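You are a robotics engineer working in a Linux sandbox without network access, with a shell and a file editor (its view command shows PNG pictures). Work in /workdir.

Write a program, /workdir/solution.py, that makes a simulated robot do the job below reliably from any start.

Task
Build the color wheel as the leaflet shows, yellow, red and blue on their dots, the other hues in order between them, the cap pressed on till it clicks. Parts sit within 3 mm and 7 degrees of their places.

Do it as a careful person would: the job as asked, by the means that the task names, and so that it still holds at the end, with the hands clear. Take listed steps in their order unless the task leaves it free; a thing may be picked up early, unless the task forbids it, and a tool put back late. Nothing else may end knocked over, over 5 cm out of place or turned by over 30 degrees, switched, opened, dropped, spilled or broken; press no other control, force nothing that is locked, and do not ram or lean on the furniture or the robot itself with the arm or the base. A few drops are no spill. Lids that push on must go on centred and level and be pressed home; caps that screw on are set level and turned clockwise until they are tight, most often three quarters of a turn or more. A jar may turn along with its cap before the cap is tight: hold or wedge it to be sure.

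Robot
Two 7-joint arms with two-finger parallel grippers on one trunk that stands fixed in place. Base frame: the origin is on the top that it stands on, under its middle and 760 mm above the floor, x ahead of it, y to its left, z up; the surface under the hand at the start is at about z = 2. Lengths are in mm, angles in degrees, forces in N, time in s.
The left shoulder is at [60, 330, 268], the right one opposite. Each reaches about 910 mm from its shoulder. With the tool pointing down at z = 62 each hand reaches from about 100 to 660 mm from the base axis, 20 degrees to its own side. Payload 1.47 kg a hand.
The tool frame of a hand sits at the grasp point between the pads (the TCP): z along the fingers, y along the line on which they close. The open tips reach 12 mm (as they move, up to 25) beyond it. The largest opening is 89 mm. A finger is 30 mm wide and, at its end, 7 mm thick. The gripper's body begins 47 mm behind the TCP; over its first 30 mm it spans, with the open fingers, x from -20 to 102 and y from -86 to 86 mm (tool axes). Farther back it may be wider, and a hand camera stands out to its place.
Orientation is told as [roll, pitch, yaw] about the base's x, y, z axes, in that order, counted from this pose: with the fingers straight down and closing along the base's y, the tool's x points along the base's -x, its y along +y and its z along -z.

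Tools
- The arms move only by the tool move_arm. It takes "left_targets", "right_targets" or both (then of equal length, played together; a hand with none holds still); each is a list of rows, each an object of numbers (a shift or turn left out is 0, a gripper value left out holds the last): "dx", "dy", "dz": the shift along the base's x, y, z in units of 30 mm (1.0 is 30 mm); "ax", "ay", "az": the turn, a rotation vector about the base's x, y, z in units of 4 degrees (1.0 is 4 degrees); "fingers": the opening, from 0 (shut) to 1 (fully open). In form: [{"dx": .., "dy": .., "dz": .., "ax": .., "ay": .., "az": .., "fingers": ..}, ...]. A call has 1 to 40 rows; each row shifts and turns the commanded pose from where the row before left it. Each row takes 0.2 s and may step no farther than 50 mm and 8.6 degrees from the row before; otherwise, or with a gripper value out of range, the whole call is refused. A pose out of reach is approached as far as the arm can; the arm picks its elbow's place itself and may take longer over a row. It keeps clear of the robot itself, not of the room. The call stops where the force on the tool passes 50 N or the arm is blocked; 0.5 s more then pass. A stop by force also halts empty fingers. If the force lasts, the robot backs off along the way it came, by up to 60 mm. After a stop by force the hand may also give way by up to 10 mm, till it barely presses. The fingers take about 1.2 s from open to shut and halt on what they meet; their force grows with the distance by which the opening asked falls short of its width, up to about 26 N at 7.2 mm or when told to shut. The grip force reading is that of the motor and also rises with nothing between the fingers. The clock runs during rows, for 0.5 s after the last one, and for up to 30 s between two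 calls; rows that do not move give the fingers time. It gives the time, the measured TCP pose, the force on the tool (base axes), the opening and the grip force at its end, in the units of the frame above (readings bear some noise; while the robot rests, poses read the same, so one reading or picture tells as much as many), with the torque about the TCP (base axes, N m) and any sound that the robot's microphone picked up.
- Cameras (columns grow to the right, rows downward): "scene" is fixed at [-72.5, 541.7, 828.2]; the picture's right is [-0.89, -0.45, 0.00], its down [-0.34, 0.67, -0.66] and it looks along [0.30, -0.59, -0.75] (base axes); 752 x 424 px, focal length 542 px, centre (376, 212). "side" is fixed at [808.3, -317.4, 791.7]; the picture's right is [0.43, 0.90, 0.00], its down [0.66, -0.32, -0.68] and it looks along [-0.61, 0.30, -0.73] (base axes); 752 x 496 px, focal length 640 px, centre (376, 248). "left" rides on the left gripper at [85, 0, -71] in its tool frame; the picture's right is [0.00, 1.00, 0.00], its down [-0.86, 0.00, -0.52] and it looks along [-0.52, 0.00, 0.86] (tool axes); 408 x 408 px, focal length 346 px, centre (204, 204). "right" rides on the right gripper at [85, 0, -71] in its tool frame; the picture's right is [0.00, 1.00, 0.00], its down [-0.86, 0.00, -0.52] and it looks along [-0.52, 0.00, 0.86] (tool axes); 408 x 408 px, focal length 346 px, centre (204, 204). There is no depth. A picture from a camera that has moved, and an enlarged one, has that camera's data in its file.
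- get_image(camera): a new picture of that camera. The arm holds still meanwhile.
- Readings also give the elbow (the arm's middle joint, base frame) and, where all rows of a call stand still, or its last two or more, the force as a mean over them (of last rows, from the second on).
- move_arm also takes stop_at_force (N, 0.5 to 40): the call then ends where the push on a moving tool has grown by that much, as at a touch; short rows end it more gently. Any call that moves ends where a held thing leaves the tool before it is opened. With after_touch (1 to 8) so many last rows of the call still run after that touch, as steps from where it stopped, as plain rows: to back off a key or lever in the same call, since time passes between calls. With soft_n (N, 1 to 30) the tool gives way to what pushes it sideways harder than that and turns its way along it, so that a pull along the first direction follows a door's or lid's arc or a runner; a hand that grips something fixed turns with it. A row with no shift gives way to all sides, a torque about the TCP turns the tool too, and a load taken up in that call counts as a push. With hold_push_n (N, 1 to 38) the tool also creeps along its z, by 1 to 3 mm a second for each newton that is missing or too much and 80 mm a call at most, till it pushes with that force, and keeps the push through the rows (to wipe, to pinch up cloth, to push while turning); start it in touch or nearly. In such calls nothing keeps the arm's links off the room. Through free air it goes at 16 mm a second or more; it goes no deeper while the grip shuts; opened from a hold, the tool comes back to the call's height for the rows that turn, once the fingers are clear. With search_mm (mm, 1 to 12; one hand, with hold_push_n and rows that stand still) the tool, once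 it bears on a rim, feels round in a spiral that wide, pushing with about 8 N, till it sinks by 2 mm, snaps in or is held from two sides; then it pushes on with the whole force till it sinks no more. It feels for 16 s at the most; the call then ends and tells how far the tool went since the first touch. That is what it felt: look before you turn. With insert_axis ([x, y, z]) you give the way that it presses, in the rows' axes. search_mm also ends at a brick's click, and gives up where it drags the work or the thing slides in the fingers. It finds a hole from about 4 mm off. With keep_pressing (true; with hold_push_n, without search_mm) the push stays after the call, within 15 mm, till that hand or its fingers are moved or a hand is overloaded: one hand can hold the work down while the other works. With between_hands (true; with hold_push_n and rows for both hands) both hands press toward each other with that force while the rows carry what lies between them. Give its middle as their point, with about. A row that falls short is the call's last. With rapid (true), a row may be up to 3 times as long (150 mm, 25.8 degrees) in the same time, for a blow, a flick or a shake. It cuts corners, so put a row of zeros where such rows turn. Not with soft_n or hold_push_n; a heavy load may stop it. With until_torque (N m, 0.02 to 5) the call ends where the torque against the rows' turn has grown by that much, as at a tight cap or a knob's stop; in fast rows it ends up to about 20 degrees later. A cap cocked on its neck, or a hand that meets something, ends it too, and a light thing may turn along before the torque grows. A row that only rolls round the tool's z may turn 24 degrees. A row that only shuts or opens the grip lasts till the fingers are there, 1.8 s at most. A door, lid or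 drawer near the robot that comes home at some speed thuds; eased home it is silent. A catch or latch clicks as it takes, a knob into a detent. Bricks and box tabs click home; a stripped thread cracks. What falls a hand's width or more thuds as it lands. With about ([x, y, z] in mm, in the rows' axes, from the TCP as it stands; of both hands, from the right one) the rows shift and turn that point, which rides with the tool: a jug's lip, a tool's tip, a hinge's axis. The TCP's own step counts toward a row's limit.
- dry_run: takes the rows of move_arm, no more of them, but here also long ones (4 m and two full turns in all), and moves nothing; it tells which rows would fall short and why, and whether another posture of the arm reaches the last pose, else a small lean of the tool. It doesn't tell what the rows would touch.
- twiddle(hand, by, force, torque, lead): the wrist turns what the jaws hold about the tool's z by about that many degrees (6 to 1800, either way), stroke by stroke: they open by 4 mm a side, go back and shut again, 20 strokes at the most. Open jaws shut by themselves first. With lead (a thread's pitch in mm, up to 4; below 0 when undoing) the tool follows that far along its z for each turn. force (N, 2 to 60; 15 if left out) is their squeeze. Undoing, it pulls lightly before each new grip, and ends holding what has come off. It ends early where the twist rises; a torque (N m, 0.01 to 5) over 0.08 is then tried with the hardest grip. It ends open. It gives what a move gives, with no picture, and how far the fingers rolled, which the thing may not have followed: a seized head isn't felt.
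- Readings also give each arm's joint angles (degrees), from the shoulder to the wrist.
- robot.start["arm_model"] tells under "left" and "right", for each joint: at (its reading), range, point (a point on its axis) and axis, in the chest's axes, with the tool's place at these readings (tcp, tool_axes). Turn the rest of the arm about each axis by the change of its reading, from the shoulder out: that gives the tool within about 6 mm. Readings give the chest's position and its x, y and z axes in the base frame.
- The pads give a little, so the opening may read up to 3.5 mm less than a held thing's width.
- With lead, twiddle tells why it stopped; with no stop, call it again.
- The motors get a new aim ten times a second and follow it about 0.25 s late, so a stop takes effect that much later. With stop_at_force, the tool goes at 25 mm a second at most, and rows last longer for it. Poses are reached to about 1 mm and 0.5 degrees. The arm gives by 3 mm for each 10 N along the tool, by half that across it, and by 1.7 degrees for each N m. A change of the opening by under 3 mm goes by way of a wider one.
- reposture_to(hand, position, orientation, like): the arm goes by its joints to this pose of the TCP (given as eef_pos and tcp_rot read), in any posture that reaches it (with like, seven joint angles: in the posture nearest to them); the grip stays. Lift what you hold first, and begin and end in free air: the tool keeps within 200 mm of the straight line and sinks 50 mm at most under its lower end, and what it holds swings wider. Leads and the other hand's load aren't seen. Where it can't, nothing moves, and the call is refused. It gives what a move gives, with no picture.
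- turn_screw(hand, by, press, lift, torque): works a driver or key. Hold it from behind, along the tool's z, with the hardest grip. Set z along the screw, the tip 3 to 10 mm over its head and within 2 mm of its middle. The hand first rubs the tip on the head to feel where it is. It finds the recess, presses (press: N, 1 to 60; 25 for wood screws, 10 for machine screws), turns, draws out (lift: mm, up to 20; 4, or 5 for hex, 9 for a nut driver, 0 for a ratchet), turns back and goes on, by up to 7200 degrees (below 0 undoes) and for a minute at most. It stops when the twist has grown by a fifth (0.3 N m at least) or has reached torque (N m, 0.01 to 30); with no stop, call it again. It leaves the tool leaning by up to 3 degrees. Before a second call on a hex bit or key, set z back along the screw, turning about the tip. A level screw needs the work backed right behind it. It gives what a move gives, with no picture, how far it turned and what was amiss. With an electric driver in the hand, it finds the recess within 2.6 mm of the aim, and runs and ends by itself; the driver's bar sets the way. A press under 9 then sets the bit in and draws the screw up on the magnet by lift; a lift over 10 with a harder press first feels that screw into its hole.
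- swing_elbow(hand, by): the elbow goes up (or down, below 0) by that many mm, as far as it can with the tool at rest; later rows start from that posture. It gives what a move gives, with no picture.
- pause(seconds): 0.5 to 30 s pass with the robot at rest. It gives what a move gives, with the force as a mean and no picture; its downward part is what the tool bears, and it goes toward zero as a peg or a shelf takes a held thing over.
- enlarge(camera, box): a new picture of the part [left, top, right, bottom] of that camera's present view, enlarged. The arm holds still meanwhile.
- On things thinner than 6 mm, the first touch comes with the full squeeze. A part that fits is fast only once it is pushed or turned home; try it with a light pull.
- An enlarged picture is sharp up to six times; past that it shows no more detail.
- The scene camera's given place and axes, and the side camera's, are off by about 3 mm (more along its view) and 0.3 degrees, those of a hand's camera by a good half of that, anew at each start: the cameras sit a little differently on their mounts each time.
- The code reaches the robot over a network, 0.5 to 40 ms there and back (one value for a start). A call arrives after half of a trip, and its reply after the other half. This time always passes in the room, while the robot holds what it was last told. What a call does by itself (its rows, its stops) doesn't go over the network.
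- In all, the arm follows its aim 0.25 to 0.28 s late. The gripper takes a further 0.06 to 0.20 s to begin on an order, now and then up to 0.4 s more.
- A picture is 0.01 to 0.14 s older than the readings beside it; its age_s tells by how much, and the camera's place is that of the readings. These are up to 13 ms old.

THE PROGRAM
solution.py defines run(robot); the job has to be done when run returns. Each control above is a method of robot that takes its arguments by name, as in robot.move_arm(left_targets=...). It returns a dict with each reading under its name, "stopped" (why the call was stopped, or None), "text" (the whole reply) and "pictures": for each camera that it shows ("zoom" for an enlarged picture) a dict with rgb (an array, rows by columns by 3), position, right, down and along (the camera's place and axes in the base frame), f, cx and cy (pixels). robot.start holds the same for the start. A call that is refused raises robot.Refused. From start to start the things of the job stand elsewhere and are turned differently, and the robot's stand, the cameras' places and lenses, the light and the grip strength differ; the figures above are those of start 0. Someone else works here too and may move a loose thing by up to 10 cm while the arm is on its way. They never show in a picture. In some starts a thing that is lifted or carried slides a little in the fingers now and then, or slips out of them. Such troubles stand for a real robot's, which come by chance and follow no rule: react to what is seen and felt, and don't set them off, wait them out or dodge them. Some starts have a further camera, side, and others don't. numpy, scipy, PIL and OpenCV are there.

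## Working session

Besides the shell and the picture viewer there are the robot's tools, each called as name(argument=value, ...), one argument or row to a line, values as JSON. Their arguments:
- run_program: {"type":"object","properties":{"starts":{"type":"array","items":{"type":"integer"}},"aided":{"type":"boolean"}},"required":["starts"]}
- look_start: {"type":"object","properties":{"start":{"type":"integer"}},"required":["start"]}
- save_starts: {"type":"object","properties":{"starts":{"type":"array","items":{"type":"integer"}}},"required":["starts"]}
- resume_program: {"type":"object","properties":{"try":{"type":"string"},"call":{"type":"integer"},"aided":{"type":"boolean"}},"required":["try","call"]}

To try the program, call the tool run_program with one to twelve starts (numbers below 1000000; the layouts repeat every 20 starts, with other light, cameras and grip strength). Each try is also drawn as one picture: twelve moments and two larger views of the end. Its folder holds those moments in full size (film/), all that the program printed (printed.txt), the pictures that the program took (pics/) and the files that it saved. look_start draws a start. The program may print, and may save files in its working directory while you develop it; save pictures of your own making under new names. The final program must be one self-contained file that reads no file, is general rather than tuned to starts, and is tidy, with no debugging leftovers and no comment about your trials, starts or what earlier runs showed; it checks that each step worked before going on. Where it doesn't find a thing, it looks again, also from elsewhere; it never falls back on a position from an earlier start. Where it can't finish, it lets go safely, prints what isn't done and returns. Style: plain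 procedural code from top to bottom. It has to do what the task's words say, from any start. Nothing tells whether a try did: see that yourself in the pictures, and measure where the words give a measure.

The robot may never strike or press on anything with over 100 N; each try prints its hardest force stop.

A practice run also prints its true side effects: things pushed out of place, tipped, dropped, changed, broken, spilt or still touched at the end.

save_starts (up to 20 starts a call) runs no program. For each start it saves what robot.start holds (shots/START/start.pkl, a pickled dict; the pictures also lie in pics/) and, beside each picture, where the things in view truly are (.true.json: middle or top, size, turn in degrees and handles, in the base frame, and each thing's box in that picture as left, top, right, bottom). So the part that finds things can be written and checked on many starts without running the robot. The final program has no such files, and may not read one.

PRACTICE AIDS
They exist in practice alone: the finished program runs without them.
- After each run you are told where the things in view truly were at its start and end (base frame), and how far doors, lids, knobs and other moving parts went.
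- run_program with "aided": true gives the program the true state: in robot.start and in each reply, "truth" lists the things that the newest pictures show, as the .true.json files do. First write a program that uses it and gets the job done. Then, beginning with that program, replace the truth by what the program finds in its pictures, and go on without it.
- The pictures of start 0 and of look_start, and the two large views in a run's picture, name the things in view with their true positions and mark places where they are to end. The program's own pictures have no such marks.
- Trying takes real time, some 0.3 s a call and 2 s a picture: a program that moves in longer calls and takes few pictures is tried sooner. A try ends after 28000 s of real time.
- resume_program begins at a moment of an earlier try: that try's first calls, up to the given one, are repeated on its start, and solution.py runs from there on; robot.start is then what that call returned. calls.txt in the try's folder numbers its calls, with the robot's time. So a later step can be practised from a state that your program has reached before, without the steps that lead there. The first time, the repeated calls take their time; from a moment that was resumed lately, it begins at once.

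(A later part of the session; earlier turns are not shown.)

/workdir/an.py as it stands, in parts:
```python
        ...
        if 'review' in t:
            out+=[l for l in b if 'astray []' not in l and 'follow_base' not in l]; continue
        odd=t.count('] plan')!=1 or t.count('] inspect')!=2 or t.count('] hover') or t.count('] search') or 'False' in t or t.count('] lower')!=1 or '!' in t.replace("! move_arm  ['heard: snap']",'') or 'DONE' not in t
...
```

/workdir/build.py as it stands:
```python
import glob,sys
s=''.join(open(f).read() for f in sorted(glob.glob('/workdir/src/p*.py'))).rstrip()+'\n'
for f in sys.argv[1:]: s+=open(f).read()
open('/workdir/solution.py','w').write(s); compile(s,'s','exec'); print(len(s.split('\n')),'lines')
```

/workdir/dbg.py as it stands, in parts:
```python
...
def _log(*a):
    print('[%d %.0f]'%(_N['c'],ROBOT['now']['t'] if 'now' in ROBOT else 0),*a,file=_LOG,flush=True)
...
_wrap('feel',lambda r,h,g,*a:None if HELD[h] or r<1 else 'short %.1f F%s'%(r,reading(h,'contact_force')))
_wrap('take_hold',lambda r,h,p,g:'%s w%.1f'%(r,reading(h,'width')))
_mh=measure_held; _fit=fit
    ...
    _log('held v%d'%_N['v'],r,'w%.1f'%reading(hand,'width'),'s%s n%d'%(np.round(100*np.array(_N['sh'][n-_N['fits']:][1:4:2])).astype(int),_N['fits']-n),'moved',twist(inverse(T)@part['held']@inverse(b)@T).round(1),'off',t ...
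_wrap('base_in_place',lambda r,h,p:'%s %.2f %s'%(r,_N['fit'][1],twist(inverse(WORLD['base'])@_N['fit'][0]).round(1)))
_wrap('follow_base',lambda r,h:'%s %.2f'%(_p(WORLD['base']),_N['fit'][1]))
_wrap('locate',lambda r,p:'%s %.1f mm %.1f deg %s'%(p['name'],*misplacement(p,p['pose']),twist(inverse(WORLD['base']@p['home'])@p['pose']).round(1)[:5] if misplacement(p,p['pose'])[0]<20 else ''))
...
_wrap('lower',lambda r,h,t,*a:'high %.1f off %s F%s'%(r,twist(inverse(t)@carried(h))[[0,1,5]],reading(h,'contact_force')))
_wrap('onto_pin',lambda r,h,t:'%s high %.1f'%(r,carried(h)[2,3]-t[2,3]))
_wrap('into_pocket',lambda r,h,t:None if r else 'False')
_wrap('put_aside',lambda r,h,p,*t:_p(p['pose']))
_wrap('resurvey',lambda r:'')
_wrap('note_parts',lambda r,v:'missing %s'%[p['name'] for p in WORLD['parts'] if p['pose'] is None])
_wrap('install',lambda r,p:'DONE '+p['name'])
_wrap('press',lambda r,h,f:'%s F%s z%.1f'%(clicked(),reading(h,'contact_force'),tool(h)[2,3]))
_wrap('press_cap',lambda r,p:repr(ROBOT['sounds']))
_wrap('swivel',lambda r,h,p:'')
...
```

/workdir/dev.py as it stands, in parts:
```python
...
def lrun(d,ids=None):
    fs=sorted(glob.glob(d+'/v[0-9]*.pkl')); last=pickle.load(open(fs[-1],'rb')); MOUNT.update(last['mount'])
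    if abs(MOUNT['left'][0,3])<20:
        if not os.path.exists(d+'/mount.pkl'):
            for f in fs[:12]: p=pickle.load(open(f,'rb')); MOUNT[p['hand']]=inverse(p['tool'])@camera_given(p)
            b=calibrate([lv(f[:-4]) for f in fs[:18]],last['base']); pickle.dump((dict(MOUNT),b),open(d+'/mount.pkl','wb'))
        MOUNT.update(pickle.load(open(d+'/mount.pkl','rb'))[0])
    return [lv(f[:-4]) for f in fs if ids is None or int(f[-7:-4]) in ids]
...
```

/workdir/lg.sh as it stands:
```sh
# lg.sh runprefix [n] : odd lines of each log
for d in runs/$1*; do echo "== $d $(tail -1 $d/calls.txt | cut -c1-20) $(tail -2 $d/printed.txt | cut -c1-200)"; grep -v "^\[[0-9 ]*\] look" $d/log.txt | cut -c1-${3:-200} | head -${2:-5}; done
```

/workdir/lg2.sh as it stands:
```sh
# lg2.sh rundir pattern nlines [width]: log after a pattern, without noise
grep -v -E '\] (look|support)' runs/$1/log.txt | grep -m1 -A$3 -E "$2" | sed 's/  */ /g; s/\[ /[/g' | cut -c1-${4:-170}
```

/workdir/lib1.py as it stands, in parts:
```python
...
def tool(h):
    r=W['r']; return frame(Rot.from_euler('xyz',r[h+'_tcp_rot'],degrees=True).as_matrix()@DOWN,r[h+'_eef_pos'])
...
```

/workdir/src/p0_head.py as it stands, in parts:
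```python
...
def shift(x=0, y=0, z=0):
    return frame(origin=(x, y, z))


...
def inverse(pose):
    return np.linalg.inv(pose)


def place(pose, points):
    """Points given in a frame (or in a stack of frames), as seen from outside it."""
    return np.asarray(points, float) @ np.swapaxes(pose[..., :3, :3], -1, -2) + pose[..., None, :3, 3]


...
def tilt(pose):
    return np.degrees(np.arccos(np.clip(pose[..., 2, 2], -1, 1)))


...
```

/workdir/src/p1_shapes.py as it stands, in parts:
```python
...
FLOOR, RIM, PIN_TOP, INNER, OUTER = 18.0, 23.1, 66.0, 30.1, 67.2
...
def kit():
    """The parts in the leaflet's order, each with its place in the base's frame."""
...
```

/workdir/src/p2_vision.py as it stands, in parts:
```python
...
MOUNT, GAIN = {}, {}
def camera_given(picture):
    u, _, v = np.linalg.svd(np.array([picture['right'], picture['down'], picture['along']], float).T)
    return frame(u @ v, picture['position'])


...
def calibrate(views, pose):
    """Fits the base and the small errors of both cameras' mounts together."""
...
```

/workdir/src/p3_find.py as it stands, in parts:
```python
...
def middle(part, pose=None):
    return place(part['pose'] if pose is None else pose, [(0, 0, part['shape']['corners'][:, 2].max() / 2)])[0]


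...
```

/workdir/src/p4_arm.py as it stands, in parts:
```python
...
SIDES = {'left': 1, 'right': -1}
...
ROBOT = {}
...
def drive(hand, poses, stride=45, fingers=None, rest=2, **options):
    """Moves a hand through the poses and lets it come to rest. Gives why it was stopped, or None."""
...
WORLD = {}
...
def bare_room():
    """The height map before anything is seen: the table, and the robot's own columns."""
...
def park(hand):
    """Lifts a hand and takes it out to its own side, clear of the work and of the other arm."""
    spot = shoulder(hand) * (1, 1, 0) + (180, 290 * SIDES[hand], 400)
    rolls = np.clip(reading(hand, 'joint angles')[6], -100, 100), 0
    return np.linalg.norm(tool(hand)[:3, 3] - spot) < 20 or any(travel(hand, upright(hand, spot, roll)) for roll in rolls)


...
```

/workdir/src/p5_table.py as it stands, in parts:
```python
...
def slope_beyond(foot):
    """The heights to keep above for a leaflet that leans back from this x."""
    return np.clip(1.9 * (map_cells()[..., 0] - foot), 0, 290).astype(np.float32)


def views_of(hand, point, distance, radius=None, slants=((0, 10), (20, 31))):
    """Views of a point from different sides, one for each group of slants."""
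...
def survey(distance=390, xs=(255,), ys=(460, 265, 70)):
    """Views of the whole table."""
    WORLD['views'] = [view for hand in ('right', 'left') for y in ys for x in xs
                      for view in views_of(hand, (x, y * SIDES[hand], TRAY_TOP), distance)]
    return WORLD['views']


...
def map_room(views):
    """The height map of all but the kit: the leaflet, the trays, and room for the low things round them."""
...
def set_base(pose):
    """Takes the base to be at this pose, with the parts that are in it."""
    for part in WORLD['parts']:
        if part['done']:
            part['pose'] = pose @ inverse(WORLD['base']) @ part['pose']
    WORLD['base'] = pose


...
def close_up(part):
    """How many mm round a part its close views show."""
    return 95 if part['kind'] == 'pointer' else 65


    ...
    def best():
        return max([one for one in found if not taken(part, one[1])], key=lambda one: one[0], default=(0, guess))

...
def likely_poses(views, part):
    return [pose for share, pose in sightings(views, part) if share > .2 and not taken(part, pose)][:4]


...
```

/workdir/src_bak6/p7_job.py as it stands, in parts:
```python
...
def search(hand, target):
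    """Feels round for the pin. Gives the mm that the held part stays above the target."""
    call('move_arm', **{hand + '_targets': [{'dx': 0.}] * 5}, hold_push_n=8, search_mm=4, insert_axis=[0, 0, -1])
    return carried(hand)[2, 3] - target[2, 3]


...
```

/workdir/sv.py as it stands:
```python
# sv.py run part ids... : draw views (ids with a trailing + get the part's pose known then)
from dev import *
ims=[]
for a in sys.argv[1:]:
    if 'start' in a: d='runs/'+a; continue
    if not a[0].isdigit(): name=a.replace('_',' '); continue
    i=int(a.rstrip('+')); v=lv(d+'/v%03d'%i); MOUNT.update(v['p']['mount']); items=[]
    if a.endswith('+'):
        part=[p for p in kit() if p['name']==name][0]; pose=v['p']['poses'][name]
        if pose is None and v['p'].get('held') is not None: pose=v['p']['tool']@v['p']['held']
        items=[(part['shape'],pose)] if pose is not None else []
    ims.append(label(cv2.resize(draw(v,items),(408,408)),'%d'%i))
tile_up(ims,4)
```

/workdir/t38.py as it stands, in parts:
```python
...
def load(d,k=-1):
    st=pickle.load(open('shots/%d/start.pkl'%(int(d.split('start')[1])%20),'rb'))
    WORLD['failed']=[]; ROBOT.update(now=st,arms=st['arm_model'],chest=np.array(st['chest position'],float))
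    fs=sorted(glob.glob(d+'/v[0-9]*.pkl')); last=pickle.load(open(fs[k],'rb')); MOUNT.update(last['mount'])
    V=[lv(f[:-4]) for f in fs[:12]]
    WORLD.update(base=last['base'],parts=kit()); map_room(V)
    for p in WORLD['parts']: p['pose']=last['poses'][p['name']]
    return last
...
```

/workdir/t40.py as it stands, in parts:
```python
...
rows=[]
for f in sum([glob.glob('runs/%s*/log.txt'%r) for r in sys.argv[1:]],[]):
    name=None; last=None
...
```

View /workdir/v/a.png

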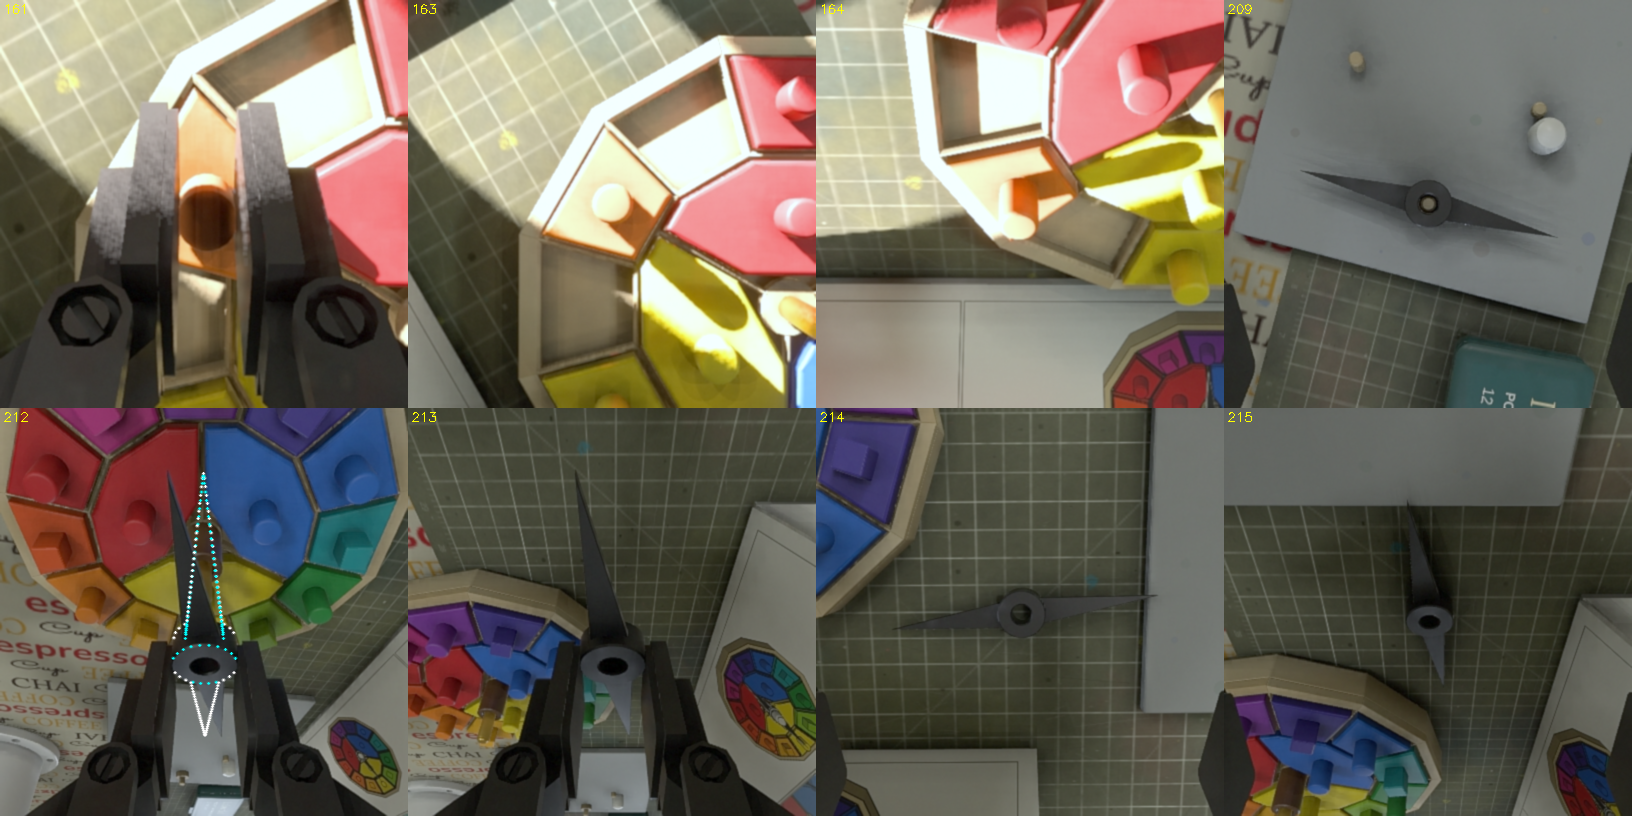

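```bash
cd /workdir; cat > an2.py <<'E'
# an2.py run: one line per part that needed more than a plain go
import sys,re,glob
for d in sorted(glob.glob('runs/%s*'%sys.argv[1]),key=lambda s:int(s.split('start')[1])):
    L=[l.rstrip() for l in open(d+'/log.txt') if '] look' not in l]
    print('==',d[5:],L[-1].split(']')[0][1:],' '.join(open(d+'/printed.txt').read().split('\n')[-3:])[:90])
    ev=[]; out=[]; low=[]
    for l in L:
        w=l.split('] ',1)[1].strip(); t=w.split()
        if t[0]=='inspect':
            s=float(re.search(r' (-?\d\.\d\d) ',w)[1]); ev.append('i%.0f'%(100*s))
        elif t[0]=='plan': ev.append('P'+('plate' if 'PLATE' in w else '')+('' if 'rest None' in w else '>rest'))
        elif t[0]=='take_hold' and t[1]=='False': ev.append('MISS'+t[2])
        elif t[0]=='held' and t[2]=='False': ev.append('UNSEEN(%s,%s)'%(t[1],t[3]))
        elif t[0]=='held':
            m=list(map(float,re.search(r'moved \[(.*?)\]',w)[1].split()))
            if max(map(abs,m[:3]))>2 or max(map(abs,m[3:]))>4: ev.append('SLID(%s %s)'%(t[1],' '.join('%.0f'%x for x in m)))
        elif t[0]=='lower': ev.append('.')
        elif t[0]=='base_in_place' and t[1]=='False': ev.append('BASE?%s'%t[2])
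        elif t[0] in ('follow_base','resurvey','put_aside','into_pocket','hover','press_cap','swivel','travel'): ev.append(t[0].upper())
        elif t[0]=='onto_pin' and t[1]=='False': ev.append('PIN')
        elif t[0]=='!' and 'snap' not in w: ev.append('!'+('ref' if 'refused' in w else w[2:70]))
        elif t[0] in ('install','review','note_parts'):
            s=' '.join(ev).replace('. ','.'); ev=[]
            sc=[int(x) for x in re.findall(r'\bi(\d+)',s)]
            if t[0]=='review': 
                if 'astray []' not in w: out.append('   '+w[:60])
            elif t[0]=='note_parts':
                if s or '[]' not in w: out.append('   '+w[11:70]+': '+s)
            elif not re.fullmatch(r'i\d+ P \.{1,4}i\d+',s) or min(sc)<70: out.append('   '+re.sub(r' \(.*','',w[13:])+' @'+l.split()[0][1:]+': '+s)
    if ev: out.append('   END: '+' '.join(ev).replace('. ','.'))
    for o in out: print(o[:int(sys.argv[2]) if len(sys.argv)>2 else 200])
E
python an2.py 024
```

```text
== 024_start26 1531 2360 Stopped: no grip was found for the pointer. Not done: pointer, cap. 
   blue center piece @112: i88 P ......i99
   yellow tile @327: i92 P SLID(v65 1 -1 2 2 -1 8) .i61 i0 i0
   green tile @373: i93 P SLID(v79 -0 -1 -1 0 0 -7) .i97
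   violet tile @437: i83 P>rest .PUT_ASIDE i79 P .i97
   lime tile @538: i85 P HOVER .PUT_ASIDE i69 P ..i97
   vermilion tile @742: i71 P SLID(v154 0 -1 6 -0 12 -2) .......INTO_POCKET .......INTO_POCKET ....i93
   amber tile @785: i82 P .i68 i0
   review astray ['yellow tile'] 0.5/1 0.7/1 0.3/1 0.6/1 0.2/1 
   yellow tile @800: i79
   collar @922: i89 P .i67 i0 P BASE?0.43 FOLLOW_BASE .i79
   missing [] (12.8s): i85 P UNSEEN(v212,w21.2) UNSEEN(v213,w21.2) .PUT_ASIDE i41 i15 i19 i39 i39 i37 i37 FOLLOW_BASE
   missing [] (10.3s): RESURVEY i42 i29 i0 i18 i35 i35 i29 i29 i28 i0 P MISSw0.0 i33 i29 i29 i32 i26 i0 FOLLOW_BASE
   END: RESURVEY i22 i22 i30 i24 i25 i37 i39 i33 i33 i54
== 024_start28 822 1231 The color wheel is built. 
   green tile @348: i93 P MISSw0.0 i93 i93 P .i99
   teal tile @528: i91 P>rest .PUT_ASIDE i91 P .i95
== 024_start29 903 1375 The color wheel is built. 
   yellow center piece @219: i94 P MISSw0.1 i93 i93 P !ref .....i80
   teal tile @586: i91 P !reposture_to stopped (right hand): the held thing left the tool; the UNSEEN(v114,w0.1) PUT_ASIDE i8 i80 P .i94
   indigo tile @642: i87 P .......i87
   review astray ['pointer'] 0.4/1 0.7/1 0.4/1 0.7/1 0.8/1 0.8/
   pointer @894: i85
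== 024_start30 919 1366 The color wheel is built. 
   magenta tile @581: i92 P BASE?0.85 FOLLOW_BASE ..i95
   missing [] (20.0s): i85 P MISSw0.1 i0 i0 FOLLOW_BASE
   vermilion tile @723: RESURVEY i87 P .......INTO_POCKET ..i92
   amber tile @793: i90 P !reposture_to stopped (right hand): the held thing left the tool; the UNSEEN(v168,w0.0) PUT_ASIDE i8 i90 P ..i95
== 024_start31 917 1330 The color wheel is built. 
   blue center piece @104: i93 P SLID(v22 2 2 3 -1 0 -1) ..i101
   yellow center piece @210: i95 P MISSw0.1 i94 i94 P ..i97
   yellow tile @328: i85 P ......i88
   green tile @443: i94 P !reposture_to stopped (right hand): the held thing left the tool; the UNSEEN(v81,w0.1) PUT_ASIDE i8 i93 P SLID(v87 0 2 -0 0 0 -0) .......INTO_POCKET .....i98
   violet tile @509: i84 P BASE?0.89 FOLLOW_BASE ...i96
   lime tile @593: i86 P .....i95
   indigo tile @669: i87 P SLID(v141 1 -3 2 0 0 -0) .i93
== 024_start32 702 1040 Stopped: the orange tile was not found. Not done: orange tile, lime tile, teal tile, indig
   missing ['cap'] (47.1s): 
   red center piece @151: i62 i65 P ..i81
   missing ['yellow center piece'] (49.3s): i88 P ..i44 i0 FOLLOW_BASE
   yellow center piece @376: RESURVEY
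   violet tile @599: i86 P>rest .PUT_ASIDE i70 P ..i87
   missing ['orange tile'] (32.8s): i94 P !ref ...i40 i0 FOLLOW_BASE
   END: RESURVEY
== 024_start33 880 1308 The color wheel is built. 
   missing [] (41.4s): i76 P MISSw21.6 i-6 i-6 FOLLOW_BASE
   blue center piece @174: RESURVEY i93 P .i99
   blue tile @311: i90 P BASE?0.91 FOLLOW_BASE ..i98
   vermilion tile @710: i91 P BASE?0.95 FOLLOW_BASE ..i95
== 024_start34 1019 1620 The color wheel is built. 
   blue center piece @131: i83 P>rest !move_arm  ["right hand out of reach, approached as far as the arm ca .PUT_ASIDE i92 P ..i98
   blue tile @250: i93 P SLID(v58 1 -0 7 1 -2 1) ..i97
   yellow tile @347: i88 P MISSw0.0 i91 i91 P ..i96
   violet tile @453: i85 P>rest SLID(v94 2 -2 2 0 3 1) .PUT_ASIDE i88 P .i95
   missing [] (23.9s): i67 i65 P>rest .PUT_ASIDE i77 P BASE?0.92 FOLLOW_BASE .i40 i28 i28 FOLLOW_BASE
   collar @928: RESURVEY i75
   pointer @967: i81 P SLID(v224 -2 2 2 -1 -1 -0) .!move_arm stopped in row 5 (right hand): it sank and bears again, or  i85
== 024_start36 784 1170 The color wheel is built. 
   orange tile @430: i93 P BASE?0.88 FOLLOW_BASE SLID(v94 0 -1 -0 3 -0 5) .i98
== 024_start38 851 1274 The color wheel is built. 
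   lime tile @456: i89 P SLID(v97 2 1 5 -0 0 -0) .i94
   teal tile @526: i82 P>rest .PUT_ASIDE i89 P ..i88
   vermilion tile @682: i87 P !reposture_to stopped (left hand): the held thing left the tool; the  UNSEEN(v139,w0.1) PUT_ASIDE i23 i91 i91 P ..i92
== 024_start39 972 1492 The color wheel is built. 
   yellow center piece @210: i91 P MISSw0.0 i94 i94 P ..i90
   blue tile @285: i91 P .......INTO_POCKET ....i97
   orange tile @526: i78 P>rest .PUT_ASIDE i86 P ....i92
   teal tile @630: i88 P BASE?0.97 FOLLOW_BASE .i94
   collar @866: i73 P>rest .PUT_ASIDE i72 P .!move_arm stopped in row 5 (left hand): it sank and bears again, or i i80
   cap @963: i79 P BASE?0.83 FOLLOW_BASE .i93
```

save_starts(
  starts=[40,41,42,43,44,45,46,47,48,49,50,51,52,53,54,55,56,57,58,59],
)

```text
shots/40: start.pkl, pics/000_scene.true.json, pics/000_right.true.json, pics/000_left.true.json, pics/000_side.true.json
shots/41: start.pkl, pics/000_scene.true.json, pics/000_right.true.json, pics/000_left.true.json, pics/000_side.true.json
shots/42: start.pkl, pics/000_scene.true.json, pics/000_right.true.json, pics/000_left.true.json, pics/000_side.true.json
shots/43: start.pkl, pics/000_scene.true.json, pics/000_right.true.json, pics/000_left.true.json, pics/000_side.true.json
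shots/44: start.pkl, pics/000_scene.true.json, pics/000_right.true.json, pics/000_left.true.json, pics/000_side.true.json
shots/45: start.pkl, pics/000_scene.true.json, pics/000_right.true.json, pics/000_left.true.json, pics/000_side.true.json
shots/46: start.pkl, pics/000_scene.true.json, pics/000_right.true.json, pics/000_left.true.json, pics/000_side.true.json
shots/47: start.pkl, pics/000_scene.true.json, pics/000_right.true.json, pics/000_left.true.json, pics/000_side.true.json
shots/48: start.pkl, pics/000_scene.true.json, pics/000_right.true.json, pics/000_left.true.json, pics/000_side.true.json
shots/49: start.pkl, pics/000_scene.true.json, pics/000_right.true.json, pics/000_left.true.json, pics/000_side.true.json
shots/50: start.pkl, pics/000_scene.true.json, pics/000_right.true.json, pics/000_left.true.json, pics/000_side.true.json
shots/51: start.pkl, pics/000_scene.true.json, pics/000_right.true.json, pics/000_left.true.json, pics/000_side.true.json
shots/52: start.pkl, pics/000_scene.true.json, pics/000_right.true.json, pics/000_left.true.json, pics/000_side.true.json
shots/53: start.pkl, pics/000_scene.true.json, pics/000_right.true.json, pics/000_left.true.json, pics/000_side.true.json
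shots/54: start.pkl, pics/000_scene.true.json, pics/000_right.true.json, pics/000_left.true.json, pics/000_side.true.json
shots/55: start.pkl, pics/000_scene.true.json, pics/000_right.true.json, pics/000_left.true.json, pics/000_side.true.json
shots/56: start.pkl, pics/000_scene.true.json, pics/000_right.true.json, pics/000_left.true.json, pics/000_side.true.json
shots/57: start.pkl, pics/000_scene.true.json, pics/000_right.true.json, pics/000_left.true.json, pics/000_side.true.json
shots/58: start.pkl, pics/000_scene.true.json, pics/000_right.true.json, pics/000_left.true.json, pics/000_side.true.json
shots/59: start.pkl, pics/000_scene.true.json, pics/000_right.true.json, pics/000_left.true.json, pics/000_side.true.json
```

```bash
cd /workdir; cat > t43.py <<'E'
import cv2,numpy as np,sys,glob,pickle
out=[]
for s in range(int(sys.argv[1]),int(sys.argv[2])):
    try: st=pickle.load(open('shots/%d/start.pkl'%s,'rb'))
    except Exception: continue
    im=st['pictures']['scene']['rgb'][:,:,::-1]; im=cv2.resize(im[:,100:700],(330,233),interpolation=cv2.INTER_AREA).copy(); cv2.putText(im,str(s),(3,15),0,.6,(0,255,255),2); out.append(im)
while len(out)%5: out.append(0*out[0])
cv2.imwrite('v/a.png',np.vstack([np.hstack(out[i:i+5]) for i in range(0,len(out),5)]))
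E
python t43.py 40 60
```

```text
(no output)
```

View /workdir/v/a.png

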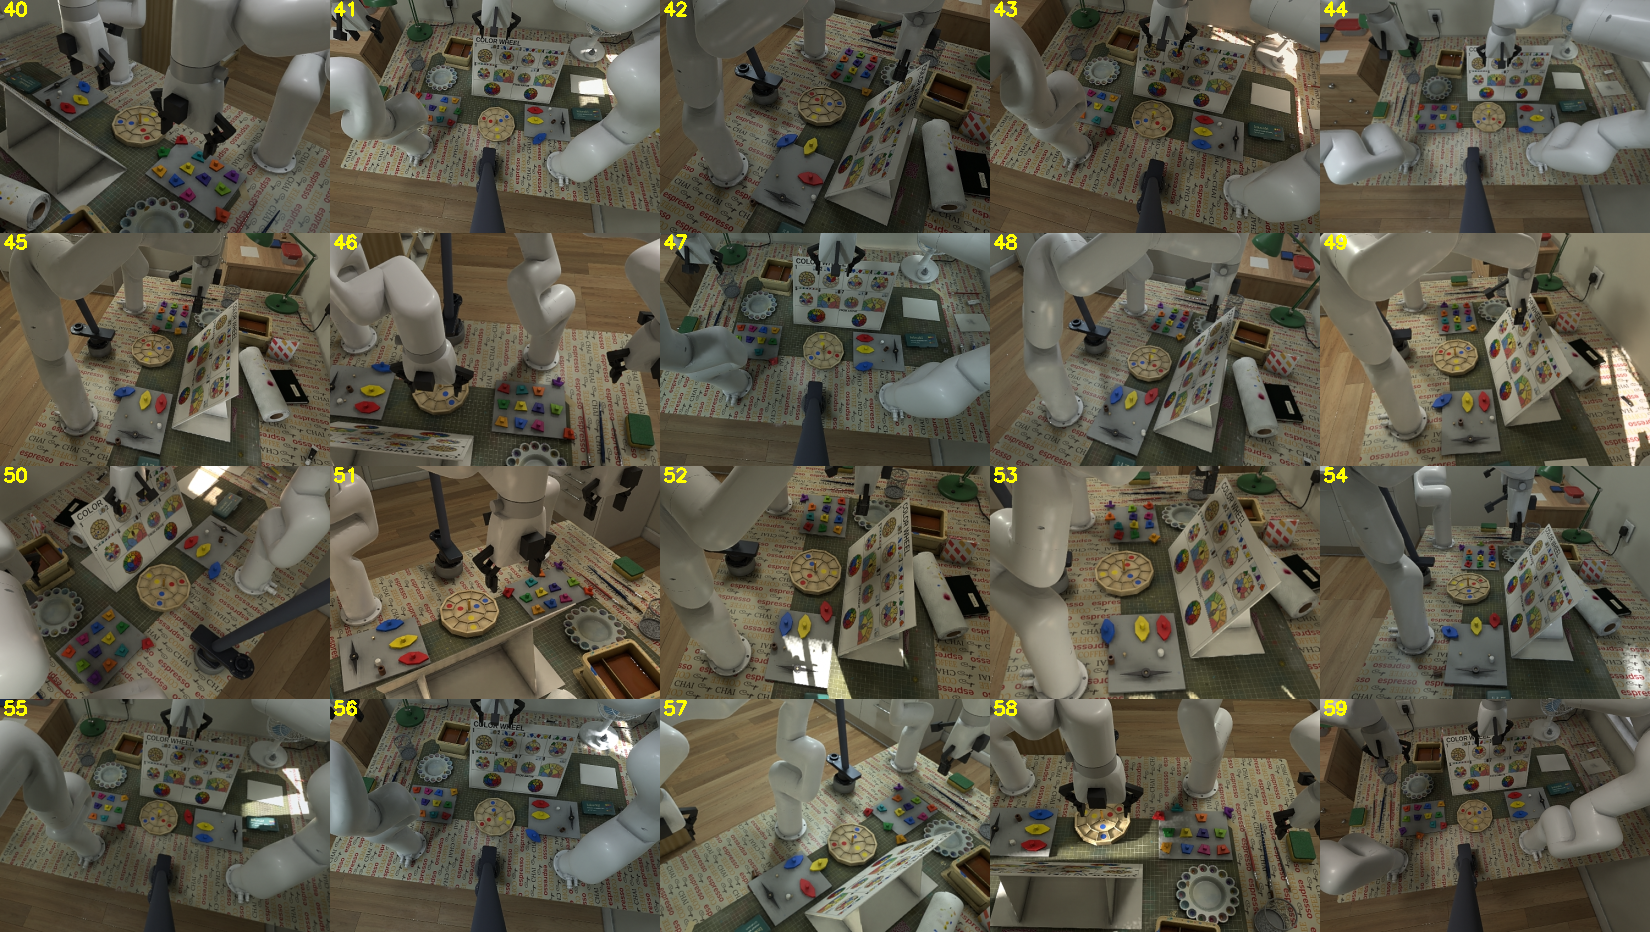

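save_starts(
  starts=[60,61,62,63,64,65,66,67,68,69,70,71,72,73,74,75,76,77,78,79],
)

```text
shots/60: start.pkl, pics/000_scene.true.json, pics/000_right.true.json, pics/000_left.true.json, pics/000_side.true.json
shots/61: start.pkl, pics/000_scene.true.json, pics/000_right.true.json, pics/000_left.true.json, pics/000_side.true.json
shots/62: start.pkl, pics/000_scene.true.json, pics/000_right.true.json, pics/000_left.true.json, pics/000_side.true.json
shots/63: start.pkl, pics/000_scene.true.json, pics/000_right.true.json, pics/000_left.true.json, pics/000_side.true.json
shots/64: start.pkl, pics/000_scene.true.json, pics/000_right.true.json, pics/000_left.true.json, pics/000_side.true.json
shots/65: start.pkl, pics/000_scene.true.json, pics/000_right.true.json, pics/000_left.true.json, pics/000_side.true.json
shots/66: start.pkl, pics/000_scene.true.json, pics/000_right.true.json, pics/000_left.true.json, pics/000_side.true.json
shots/67: start.pkl, pics/000_scene.true.json, pics/000_right.true.json, pics/000_left.true.json, pics/000_side.true.json
shots/68: start.pkl, pics/000_scene.true.json, pics/000_right.true.json, pics/000_left.true.json, pics/000_side.true.json
shots/69: start.pkl, pics/000_scene.true.json, pics/000_right.true.json, pics/000_left.true.json, pics/000_side.true.json
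shots/70: start.pkl, pics/000_scene.true.json, pics/000_right.true.json, pics/000_left.true.json, pics/000_side.true.json
shots/71: start.pkl, pics/000_scene.true.json, pics/000_right.true.json, pics/000_left.true.json, pics/000_side.true.json
shots/72: start.pkl, pics/000_scene.true.json, pics/000_right.true.json, pics/000_left.true.json, pics/000_side.true.json
shots/73: start.pkl, pics/000_scene.true.json, pics/000_right.true.json, pics/000_left.true.json, pics/000_side.true.json
shots/74: start.pkl, pics/000_scene.true.json, pics/000_right.true.json, pics/000_left.true.json, pics/000_side.true.json
shots/75: start.pkl, pics/000_scene.true.json, pics/000_right.true.json, pics/000_left.true.json, pics/000_side.true.json
shots/76: start.pkl, pics/000_scene.true.json, pics/000_right.true.json, pics/000_left.true.json, pics/000_side.true.json
shots/77: start.pkl, pics/000_scene.true.json, pics/000_right.true.json, pics/000_left.true.json, pics/000_side.true.json
shots/78: start.pkl, pics/000_scene.true.json, pics/000_right.true.json, pics/000_left.true.json, pics/000_side.true.json
shots/79: start.pkl, pics/000_scene.true.json, pics/000_right.true.json, pics/000_left.true.json, pics/000_side.true.json
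```

save_starts(
  starts=[80,81,82,83,84,85,86,87,88,89,90,91,92,93,94,95,96,97,98,99],
)

```text
shots/80: start.pkl, pics/000_scene.true.json, pics/000_right.true.json, pics/000_left.true.json, pics/000_side.true.json
shots/81: start.pkl, pics/000_scene.true.json, pics/000_right.true.json, pics/000_left.true.json, pics/000_side.true.json
shots/82: start.pkl, pics/000_scene.true.json, pics/000_right.true.json, pics/000_left.true.json, pics/000_side.true.json
shots/83: start.pkl, pics/000_scene.true.json, pics/000_right.true.json, pics/000_left.true.json, pics/000_side.true.json
shots/84: start.pkl, pics/000_scene.true.json, pics/000_right.true.json, pics/000_left.true.json, pics/000_side.true.json
shots/85: start.pkl, pics/000_scene.true.json, pics/000_right.true.json, pics/000_left.true.json, pics/000_side.true.json
shots/86: start.pkl, pics/000_scene.true.json, pics/000_right.true.json, pics/000_left.true.json, pics/000_side.true.json
shots/87: start.pkl, pics/000_scene.true.json, pics/000_right.true.json, pics/000_left.true.json, pics/000_side.true.json
shots/88: start.pkl, pics/000_scene.true.json, pics/000_right.true.json, pics/000_left.true.json, pics/000_side.true.json
shots/89: start.pkl, pics/000_scene.true.json, pics/000_right.true.json, pics/000_left.true.json, pics/000_side.true.json
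shots/90: start.pkl, pics/000_scene.true.json, pics/000_right.true.json, pics/000_left.true.json, pics/000_side.true.json
shots/91: start.pkl, pics/000_scene.true.json, pics/000_right.true.json, pics/000_left.true.json, pics/000_side.true.json
shots/92: start.pkl, pics/000_scene.true.json, pics/000_right.true.json, pics/000_left.true.json, pics/000_side.true.json
shots/93: start.pkl, pics/000_scene.true.json, pics/000_right.true.json, pics/000_left.true.json, pics/000_side.true.json
shots/94: start.pkl, pics/000_scene.true.json, pics/000_right.true.json, pics/000_left.true.json, pics/000_side.true.json
shots/95: start.pkl, pics/000_scene.true.json, pics/000_right.true.json, pics/000_left.true.json, pics/000_side.true.json
shots/96: start.pkl, pics/000_scene.true.json, pics/000_right.true.json, pics/000_left.true.json, pics/000_side.true.json
shots/97: start.pkl, pics/000_scene.true.json, pics/000_right.true.json, pics/000_left.true.json, pics/000_side.true.json
shots/98: start.pkl, pics/000_scene.true.json, pics/000_right.true.json, pics/000_left.true.json, pics/000_side.true.json
shots/99: start.pkl, pics/000_scene.true.json, pics/000_right.true.json, pics/000_left.true.json, pics/000_side.true.json
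```

save_starts(
  starts=[100,101,102,103,104,105,106,107,108,109,110,111,112,113,114,115,116,117,118,119],
)

```text
shots/100: start.pkl, pics/000_scene.true.json, pics/000_right.true.json, pics/000_left.true.json, pics/000_side.true.json
shots/101: start.pkl, pics/000_scene.true.json, pics/000_right.true.json, pics/000_left.true.json, pics/000_side.true.json
shots/102: start.pkl, pics/000_scene.true.json, pics/000_right.true.json, pics/000_left.true.json, pics/000_side.true.json
shots/103: start.pkl, pics/000_scene.true.json, pics/000_right.true.json, pics/000_left.true.json, pics/000_side.true.json
shots/104: start.pkl, pics/000_scene.true.json, pics/000_right.true.json, pics/000_left.true.json, pics/000_side.true.json
shots/105: start.pkl, pics/000_scene.true.json, pics/000_right.true.json, pics/000_left.true.json, pics/000_side.true.json
shots/106: start.pkl, pics/000_scene.true.json, pics/000_right.true.json, pics/000_left.true.json, pics/000_side.true.json
shots/107: start.pkl, pics/000_scene.true.json, pics/000_right.true.json, pics/000_left.true.json, pics/000_side.true.json
shots/108: start.pkl, pics/000_scene.true.json, pics/000_right.true.json, pics/000_left.true.json, pics/000_side.true.json
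shots/109: start.pkl, pics/000_scene.true.json, pics/000_right.true.json, pics/000_left.true.json, pics/000_side.true.json
shots/110: start.pkl, pics/000_scene.true.json, pics/000_right.true.json, pics/000_left.true.json, pics/000_side.true.json
shots/111: start.pkl, pics/000_scene.true.json, pics/000_right.true.json, pics/000_left.true.json, pics/000_side.true.json
shots/112: start.pkl, pics/000_scene.true.json, pics/000_right.true.json, pics/000_left.true.json, pics/000_side.true.json
shots/113: start.pkl, pics/000_scene.true.json, pics/000_right.true.json, pics/000_left.true.json, pics/000_side.true.json
shots/114: start.pkl, pics/000_scene.true.json, pics/000_right.true.json, pics/000_left.true.json, pics/000_side.true.json
shots/115: start.pkl, pics/000_scene.true.json, pics/000_right.true.json, pics/000_left.true.json, pics/000_side.true.json
shots/116: start.pkl, pics/000_scene.true.json, pics/000_right.true.json, pics/000_left.true.json, pics/000_side.true.json
shots/117: start.pkl, pics/000_scene.true.json, pics/000_right.true.json, pics/000_left.true.json, pics/000_side.true.json
shots/118: start.pkl, pics/000_scene.true.json, pics/000_right.true.json, pics/000_left.true.json, pics/000_side.true.json
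shots/119: start.pkl, pics/000_scene.true.json, pics/000_right.true.json, pics/000_left.true.json, pics/000_side.true.json
```

```bash
cd /workdir; cat > t44.py <<'E'
import cv2,numpy as np,sys,glob,pickle,os
out=[]
X,Y=np.meshgrid(np.arange(380,130,-2.),np.arange(460,-460,-2.),indexing='ij'); P=np.stack([X,Y,0*X+15],-1)
for s in sorted(int(os.path.basename(f)) for f in glob.glob('shots/*')):
    st=pickle.load(open('shots/%d/start.pkl'%s,'rb')); best=None
    for cam in ('scene','side'):
        if cam not in st['pictures']: continue
        p=st['pictures'][cam]; L=(P-p['position'])@np.array([p['right'],p['down'],p['along']]).T; uv=(L[...,:2]/L[...,2:]*p['f']+(p['cx'],p['cy'])).astype(np.float32)
        im=cv2.remap(np.ascontiguousarray(p['rgb'][:,:,::-1]),uv,None,cv2.INTER_LINEAR); n=(im.max(2)>=248).sum()
        if best is None or n>best[0]: best=n,im
    if best[0]>60: im=best[1].copy(); cv2.putText(im,'%d %d'%(s,best[0]),(3,15),0,.6,(0,255,255),2); out.append(im)
print(len(out),len(glob.glob('shots/*')))
while len(out)%3: out.append(0*out[0])
cv2.imwrite('v/a.png',np.vstack([np.hstack(out[i:i+3]) for i in range(0,len(out),3)]))
E
python t44.py
```

```text
25 100
```

View /workdir/v/a.png

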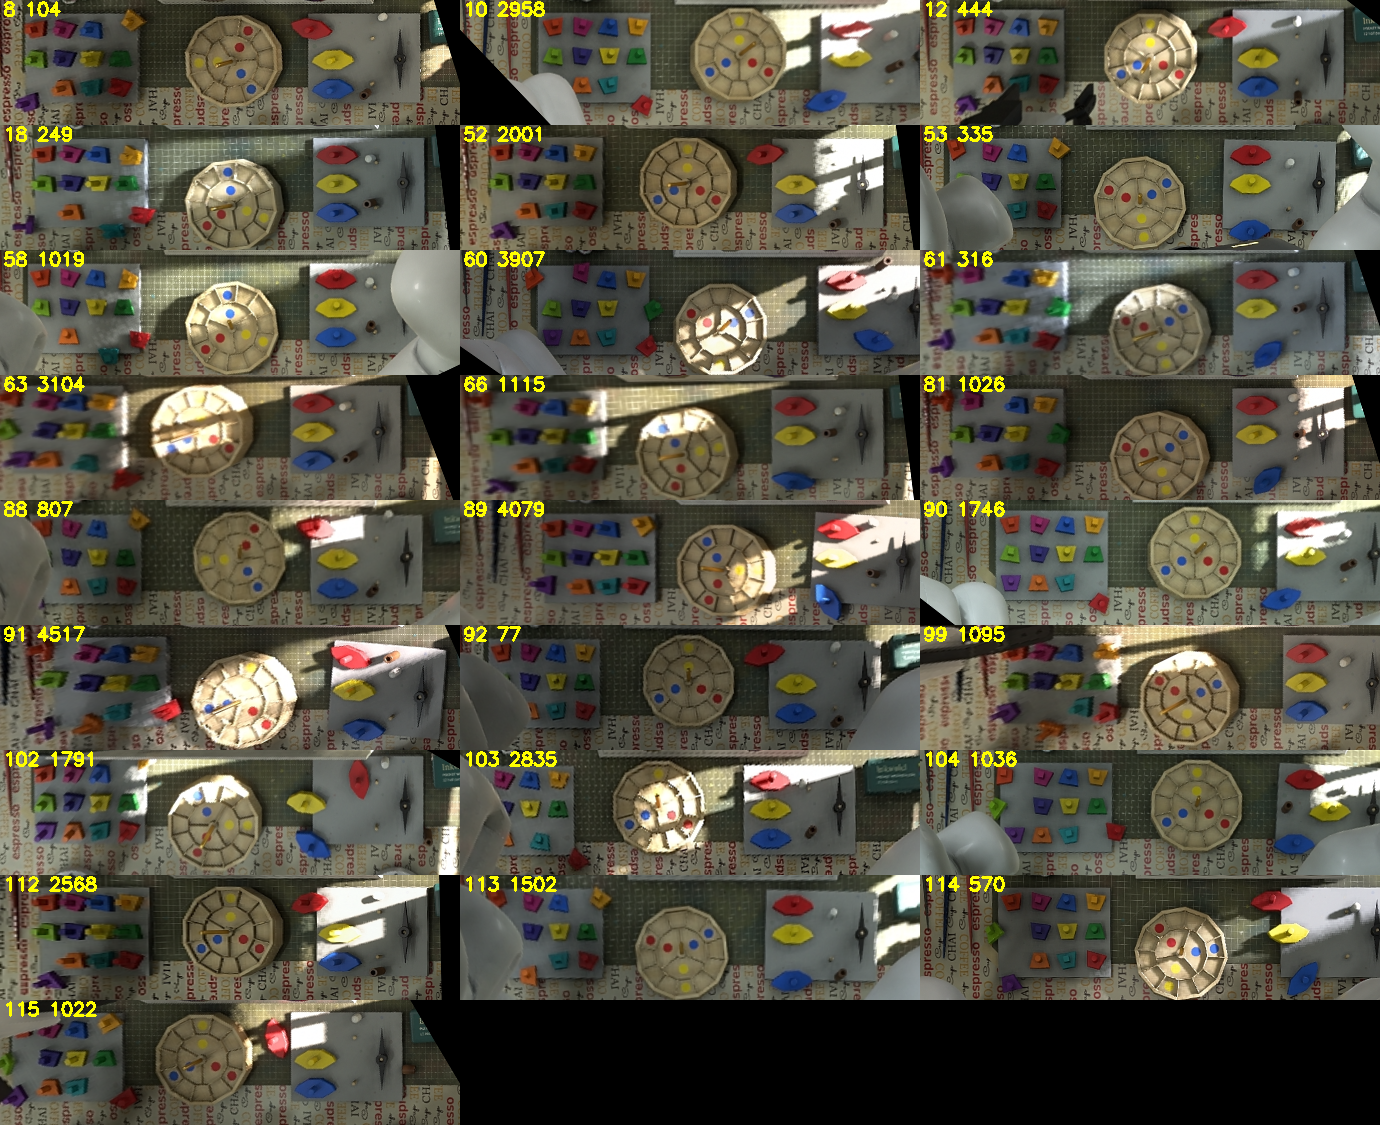

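```bash
cd /workdir
cat > t45.py <<'E'
from dev import *
T={}
for d in sorted(glob.glob('runs/02[024]_start*')):
    s=int(d.split('start')[1])%20
    fs=sorted(glob.glob(d+'/v[0-9]*.pkl'))
    for f in fs[18:24]:
        p=pickle.load(open(f,'rb'))
        if any(v is not None for v in p['poses'].values()): break
    if s not in T or sum(v is None for v in T[s].values())>sum(v is None for v in p['poses'].values()): T[s]=dict(p['poses'],base=p['base'])
V=lrun('runs/012_start12'); 
if T[12]['cap'] is None:
    w=pickle.load(open('v/w12.pkl','rb')); T[12].update(zip([p['name'] for p in kit()],w[3]))
pickle.dump(T,open('v/layouts.pkl','wb'))
for s in sorted(T): print(s,*['%s %s t%.0f'%(n,T[s][n][:3,3].round(),tilt(T[s][n])) if T[s][n] is not None else n+' None' for n in ('base','collar','pointer','cap')])
E
OMP_NUM_THREADS=1 python t45.py
```

```text
Traceback (most recent call last):
  File "/workdir/t45.py", line 12, in <module>
    w=pickle.load(open('v/w12.pkl','rb')); T[12].update(zip([p['name'] for p in kit()],w[3]))
                  ~~~~^^^^^^^^^^^^^^^^^^
FileNotFoundError: [Errno 2] No such file or directory: 'v/w12.pkl'
```

```bash
cd /workdir; python - <<'E'
s=open('t45.py').read()
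a=s.index("    w=pickle"); b=s.index("pickle.dump(T")
s=s[:a]+"""    WORLD.update(base=V[-1]['p']['base'],parts=kit(),failed=[]); st=pickle.load(open('shots/12/start.pkl','rb')); ROBOT.update(now=st,arms=st['arm_model'],chest=np.array(st['chest position'],float)); map_room(V[:12]); T[12]['cap']=likely_poses(V[:12],WORLD['parts'][-1])[0]
"""+s[b:]
open('t45.py','w').write(s)
E
OMP_NUM_THREADS=1 python t45.py
```

```text
0 base [222. -59.   1.] t1 collar [ 353. -382.   10.] t0 pointer [ 267. -448.   16.] t0 cap [ 288. -403.   10.] t0
1 base [220. -19.   1.] t1 collar [ 267. -301.   10.] t0 pointer [ 267. -348.   16.] t0 cap [ 338. -287.   10.] t0
2 base [226.  35.   2.] t1 collar [ 194. -395.    1.] t0 pointer [ 267. -348.   17.] t0 cap [ 349. -308.   11.] t0
3 base [267.  60.   2.] t0 collar [ 217. -241.   11.] t0 pointer [ 267. -298.   16.] t0 cap [ 318. -228.   11.] t0
4 base [266. -88.   2.] t0 collar [ 263. -268.   10.] t0 pointer [ 258. -439.   17.] t0 cap [ 301. -384.   10.] t0
5 base [229.  39.   1.] t1 collar [ 221. -383.   10.] t0 pointer [ 266. -350.   10.] t0 cap [ 335. -298.   10.] t0
6 base [230.   4.   1.] t1 collar [ 270. -285.   11.] t0 pointer [ 267. -348.   17.] t0 cap [ 313. -303.   10.] t0
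7 base [243. -23.   2.] t0 collar [ 272. -306.   10.] t0 pointer [ 267. -350.   13.] t7 cap [ 307. -291.   10.] t0
8 base [263. -17.   2.] t0 collar [ 198. -280.   10.] t0 pointer [ 267. -348.   16.] t0 cap [ 350. -312.   10.] t0
9 base [241. -69.   1.] t1 collar [ 234. -366.   10.] t0 pointer [ 258. -425.   16.] t0 cap [ 339. -364.   11.] t6
10 base [267. -90.   2.] t0 collar [ 244. -395.   11.] t0 pointer [ 267. -448.   17.] t0 cap [ 307. -391.   10.] t0
11 base [235. -33.   2.] t0 collar [ 321. -329.   11.] t0 pointer [ 243. -384.   16.] t0 cap [ 287. -331.   10.] t0
12 base [267.   2.   2.] t0 collar [ 188. -293.   10.] t0 pointer [ 267. -348.   16.] t0 cap [ 339. -291.   10.] t0
13 base [222.  22.   1.] t1 collar [ 179. -292.   11.] t0 pointer [ 261. -334.   17.] t0 cap [ 303. -278.   11.] t0
14 base [221. -60.   1.] t1 collar [ 143. -458.   10.] t89 pointer [ 267. -448.   16.] t0 cap [ 314. -407.   10.] t0
15 base [267.  60.   2.] t0 collar [ 242. -362.   13.] t97 pointer [ 267. -298.   16.] t0 cap [ 347. -246.   11.] t0
16 base [233.  -7.   2.] t0 collar [ 204. -305.   11.] t0 pointer [ 267. -348.   16.] t0 cap [ 307. -291.   11.] t0
17 base [ 268. -194.    2.] t0 collar [ 148. -545.   11.] t93 pointer [ 267. -548.   16.] t0 cap [ 305. -503.   11.] t0
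18 base [223.  -6.   1.] t1 collar [ 226. -282.   10.] t0 pointer [ 267. -348.   16.] t0 cap [ 315. -280.   10.] t0
19 base [235. -73.   1.] t1 collar [ 147. -477.   11.] t92 pointer [ 269. -444.   16.] t0 cap [ 311. -387.   11.] t6
```

```bash
cd /workdir; OMP_NUM_THREADS=1 python - <<'E'
import pickle,numpy as np
T=pickle.load(open('v/layouts.pkl','rb'))
key={}
for s in (10,52,60,63,81,89,90,91,103,104,112,114):
    st=pickle.load(open('shots/%d/start.pkl'%s,'rb')); key[s]=list(st['pictures']['scene']['position'])
tab={s:{n:(p.round(4).tolist() if p is not None else None) for n,p in T[s].items()} for s in {k%20 for k in key}}
open('x5.py','w').write('KEY=%r\nTAB=%r\n'%({s:[float(x) for x in v] for s,v in key.items()},tab)+'''
def run(robot):
    s=min(KEY,key=lambda s:np.linalg.norm(np.array(KEY[s])-robot.start['pictures']['scene']['position'])); T=TAB[s%20]; _log('start',s)
    ROBOT.update(link=robot, now=robot.start, arms=robot.start['arm_model'], sounds='', chest=np.array(robot.start['chest position'], float))
    WORLD.update(base=None, parts=kit(), failed=[], room=np.maximum(bare_room(), slope_beyond(350)))
    for hand in SIDES:
        MOUNT[hand], GAIN[hand] = inverse(tool(hand)) @ camera_given(robot.start['pictures'][hand]), np.ones(3)
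        drive(hand, [shift(z=max(0, 350 - tool(hand)[2, 3])) @ tool(hand)], rest=0)
    map_room(survey()); set_base(np.array(T['base']))
    centre = place(WORLD['base'], [(0, 0, RIM)])[0]
    close = [view for hand in SIDES for view in views_of(hand, centre, 215, None, ((0, 10), (45, 55), (15, 31)))]
    set_base(calibrate(close + WORLD['views'], WORLD['base']))
    for part in WORLD['parts']: part['pose']=np.array(T[part['name']]) if T[part['name']] else None
    for part in WORLD['parts'][:3]+WORLD['parts'][-3:]:
        V=views_of('right',middle(part),215,close_up(part),((0,10),(31,45))+(((31,45),(45,55),(45,55)) if part['on_pin'] else ((31,45),)))
        _log('views',part['name'],[v['id'] for v in V])
    park('right')
''')
E
python build.py dbg.py x5.py
```

```text
1659 lines
```

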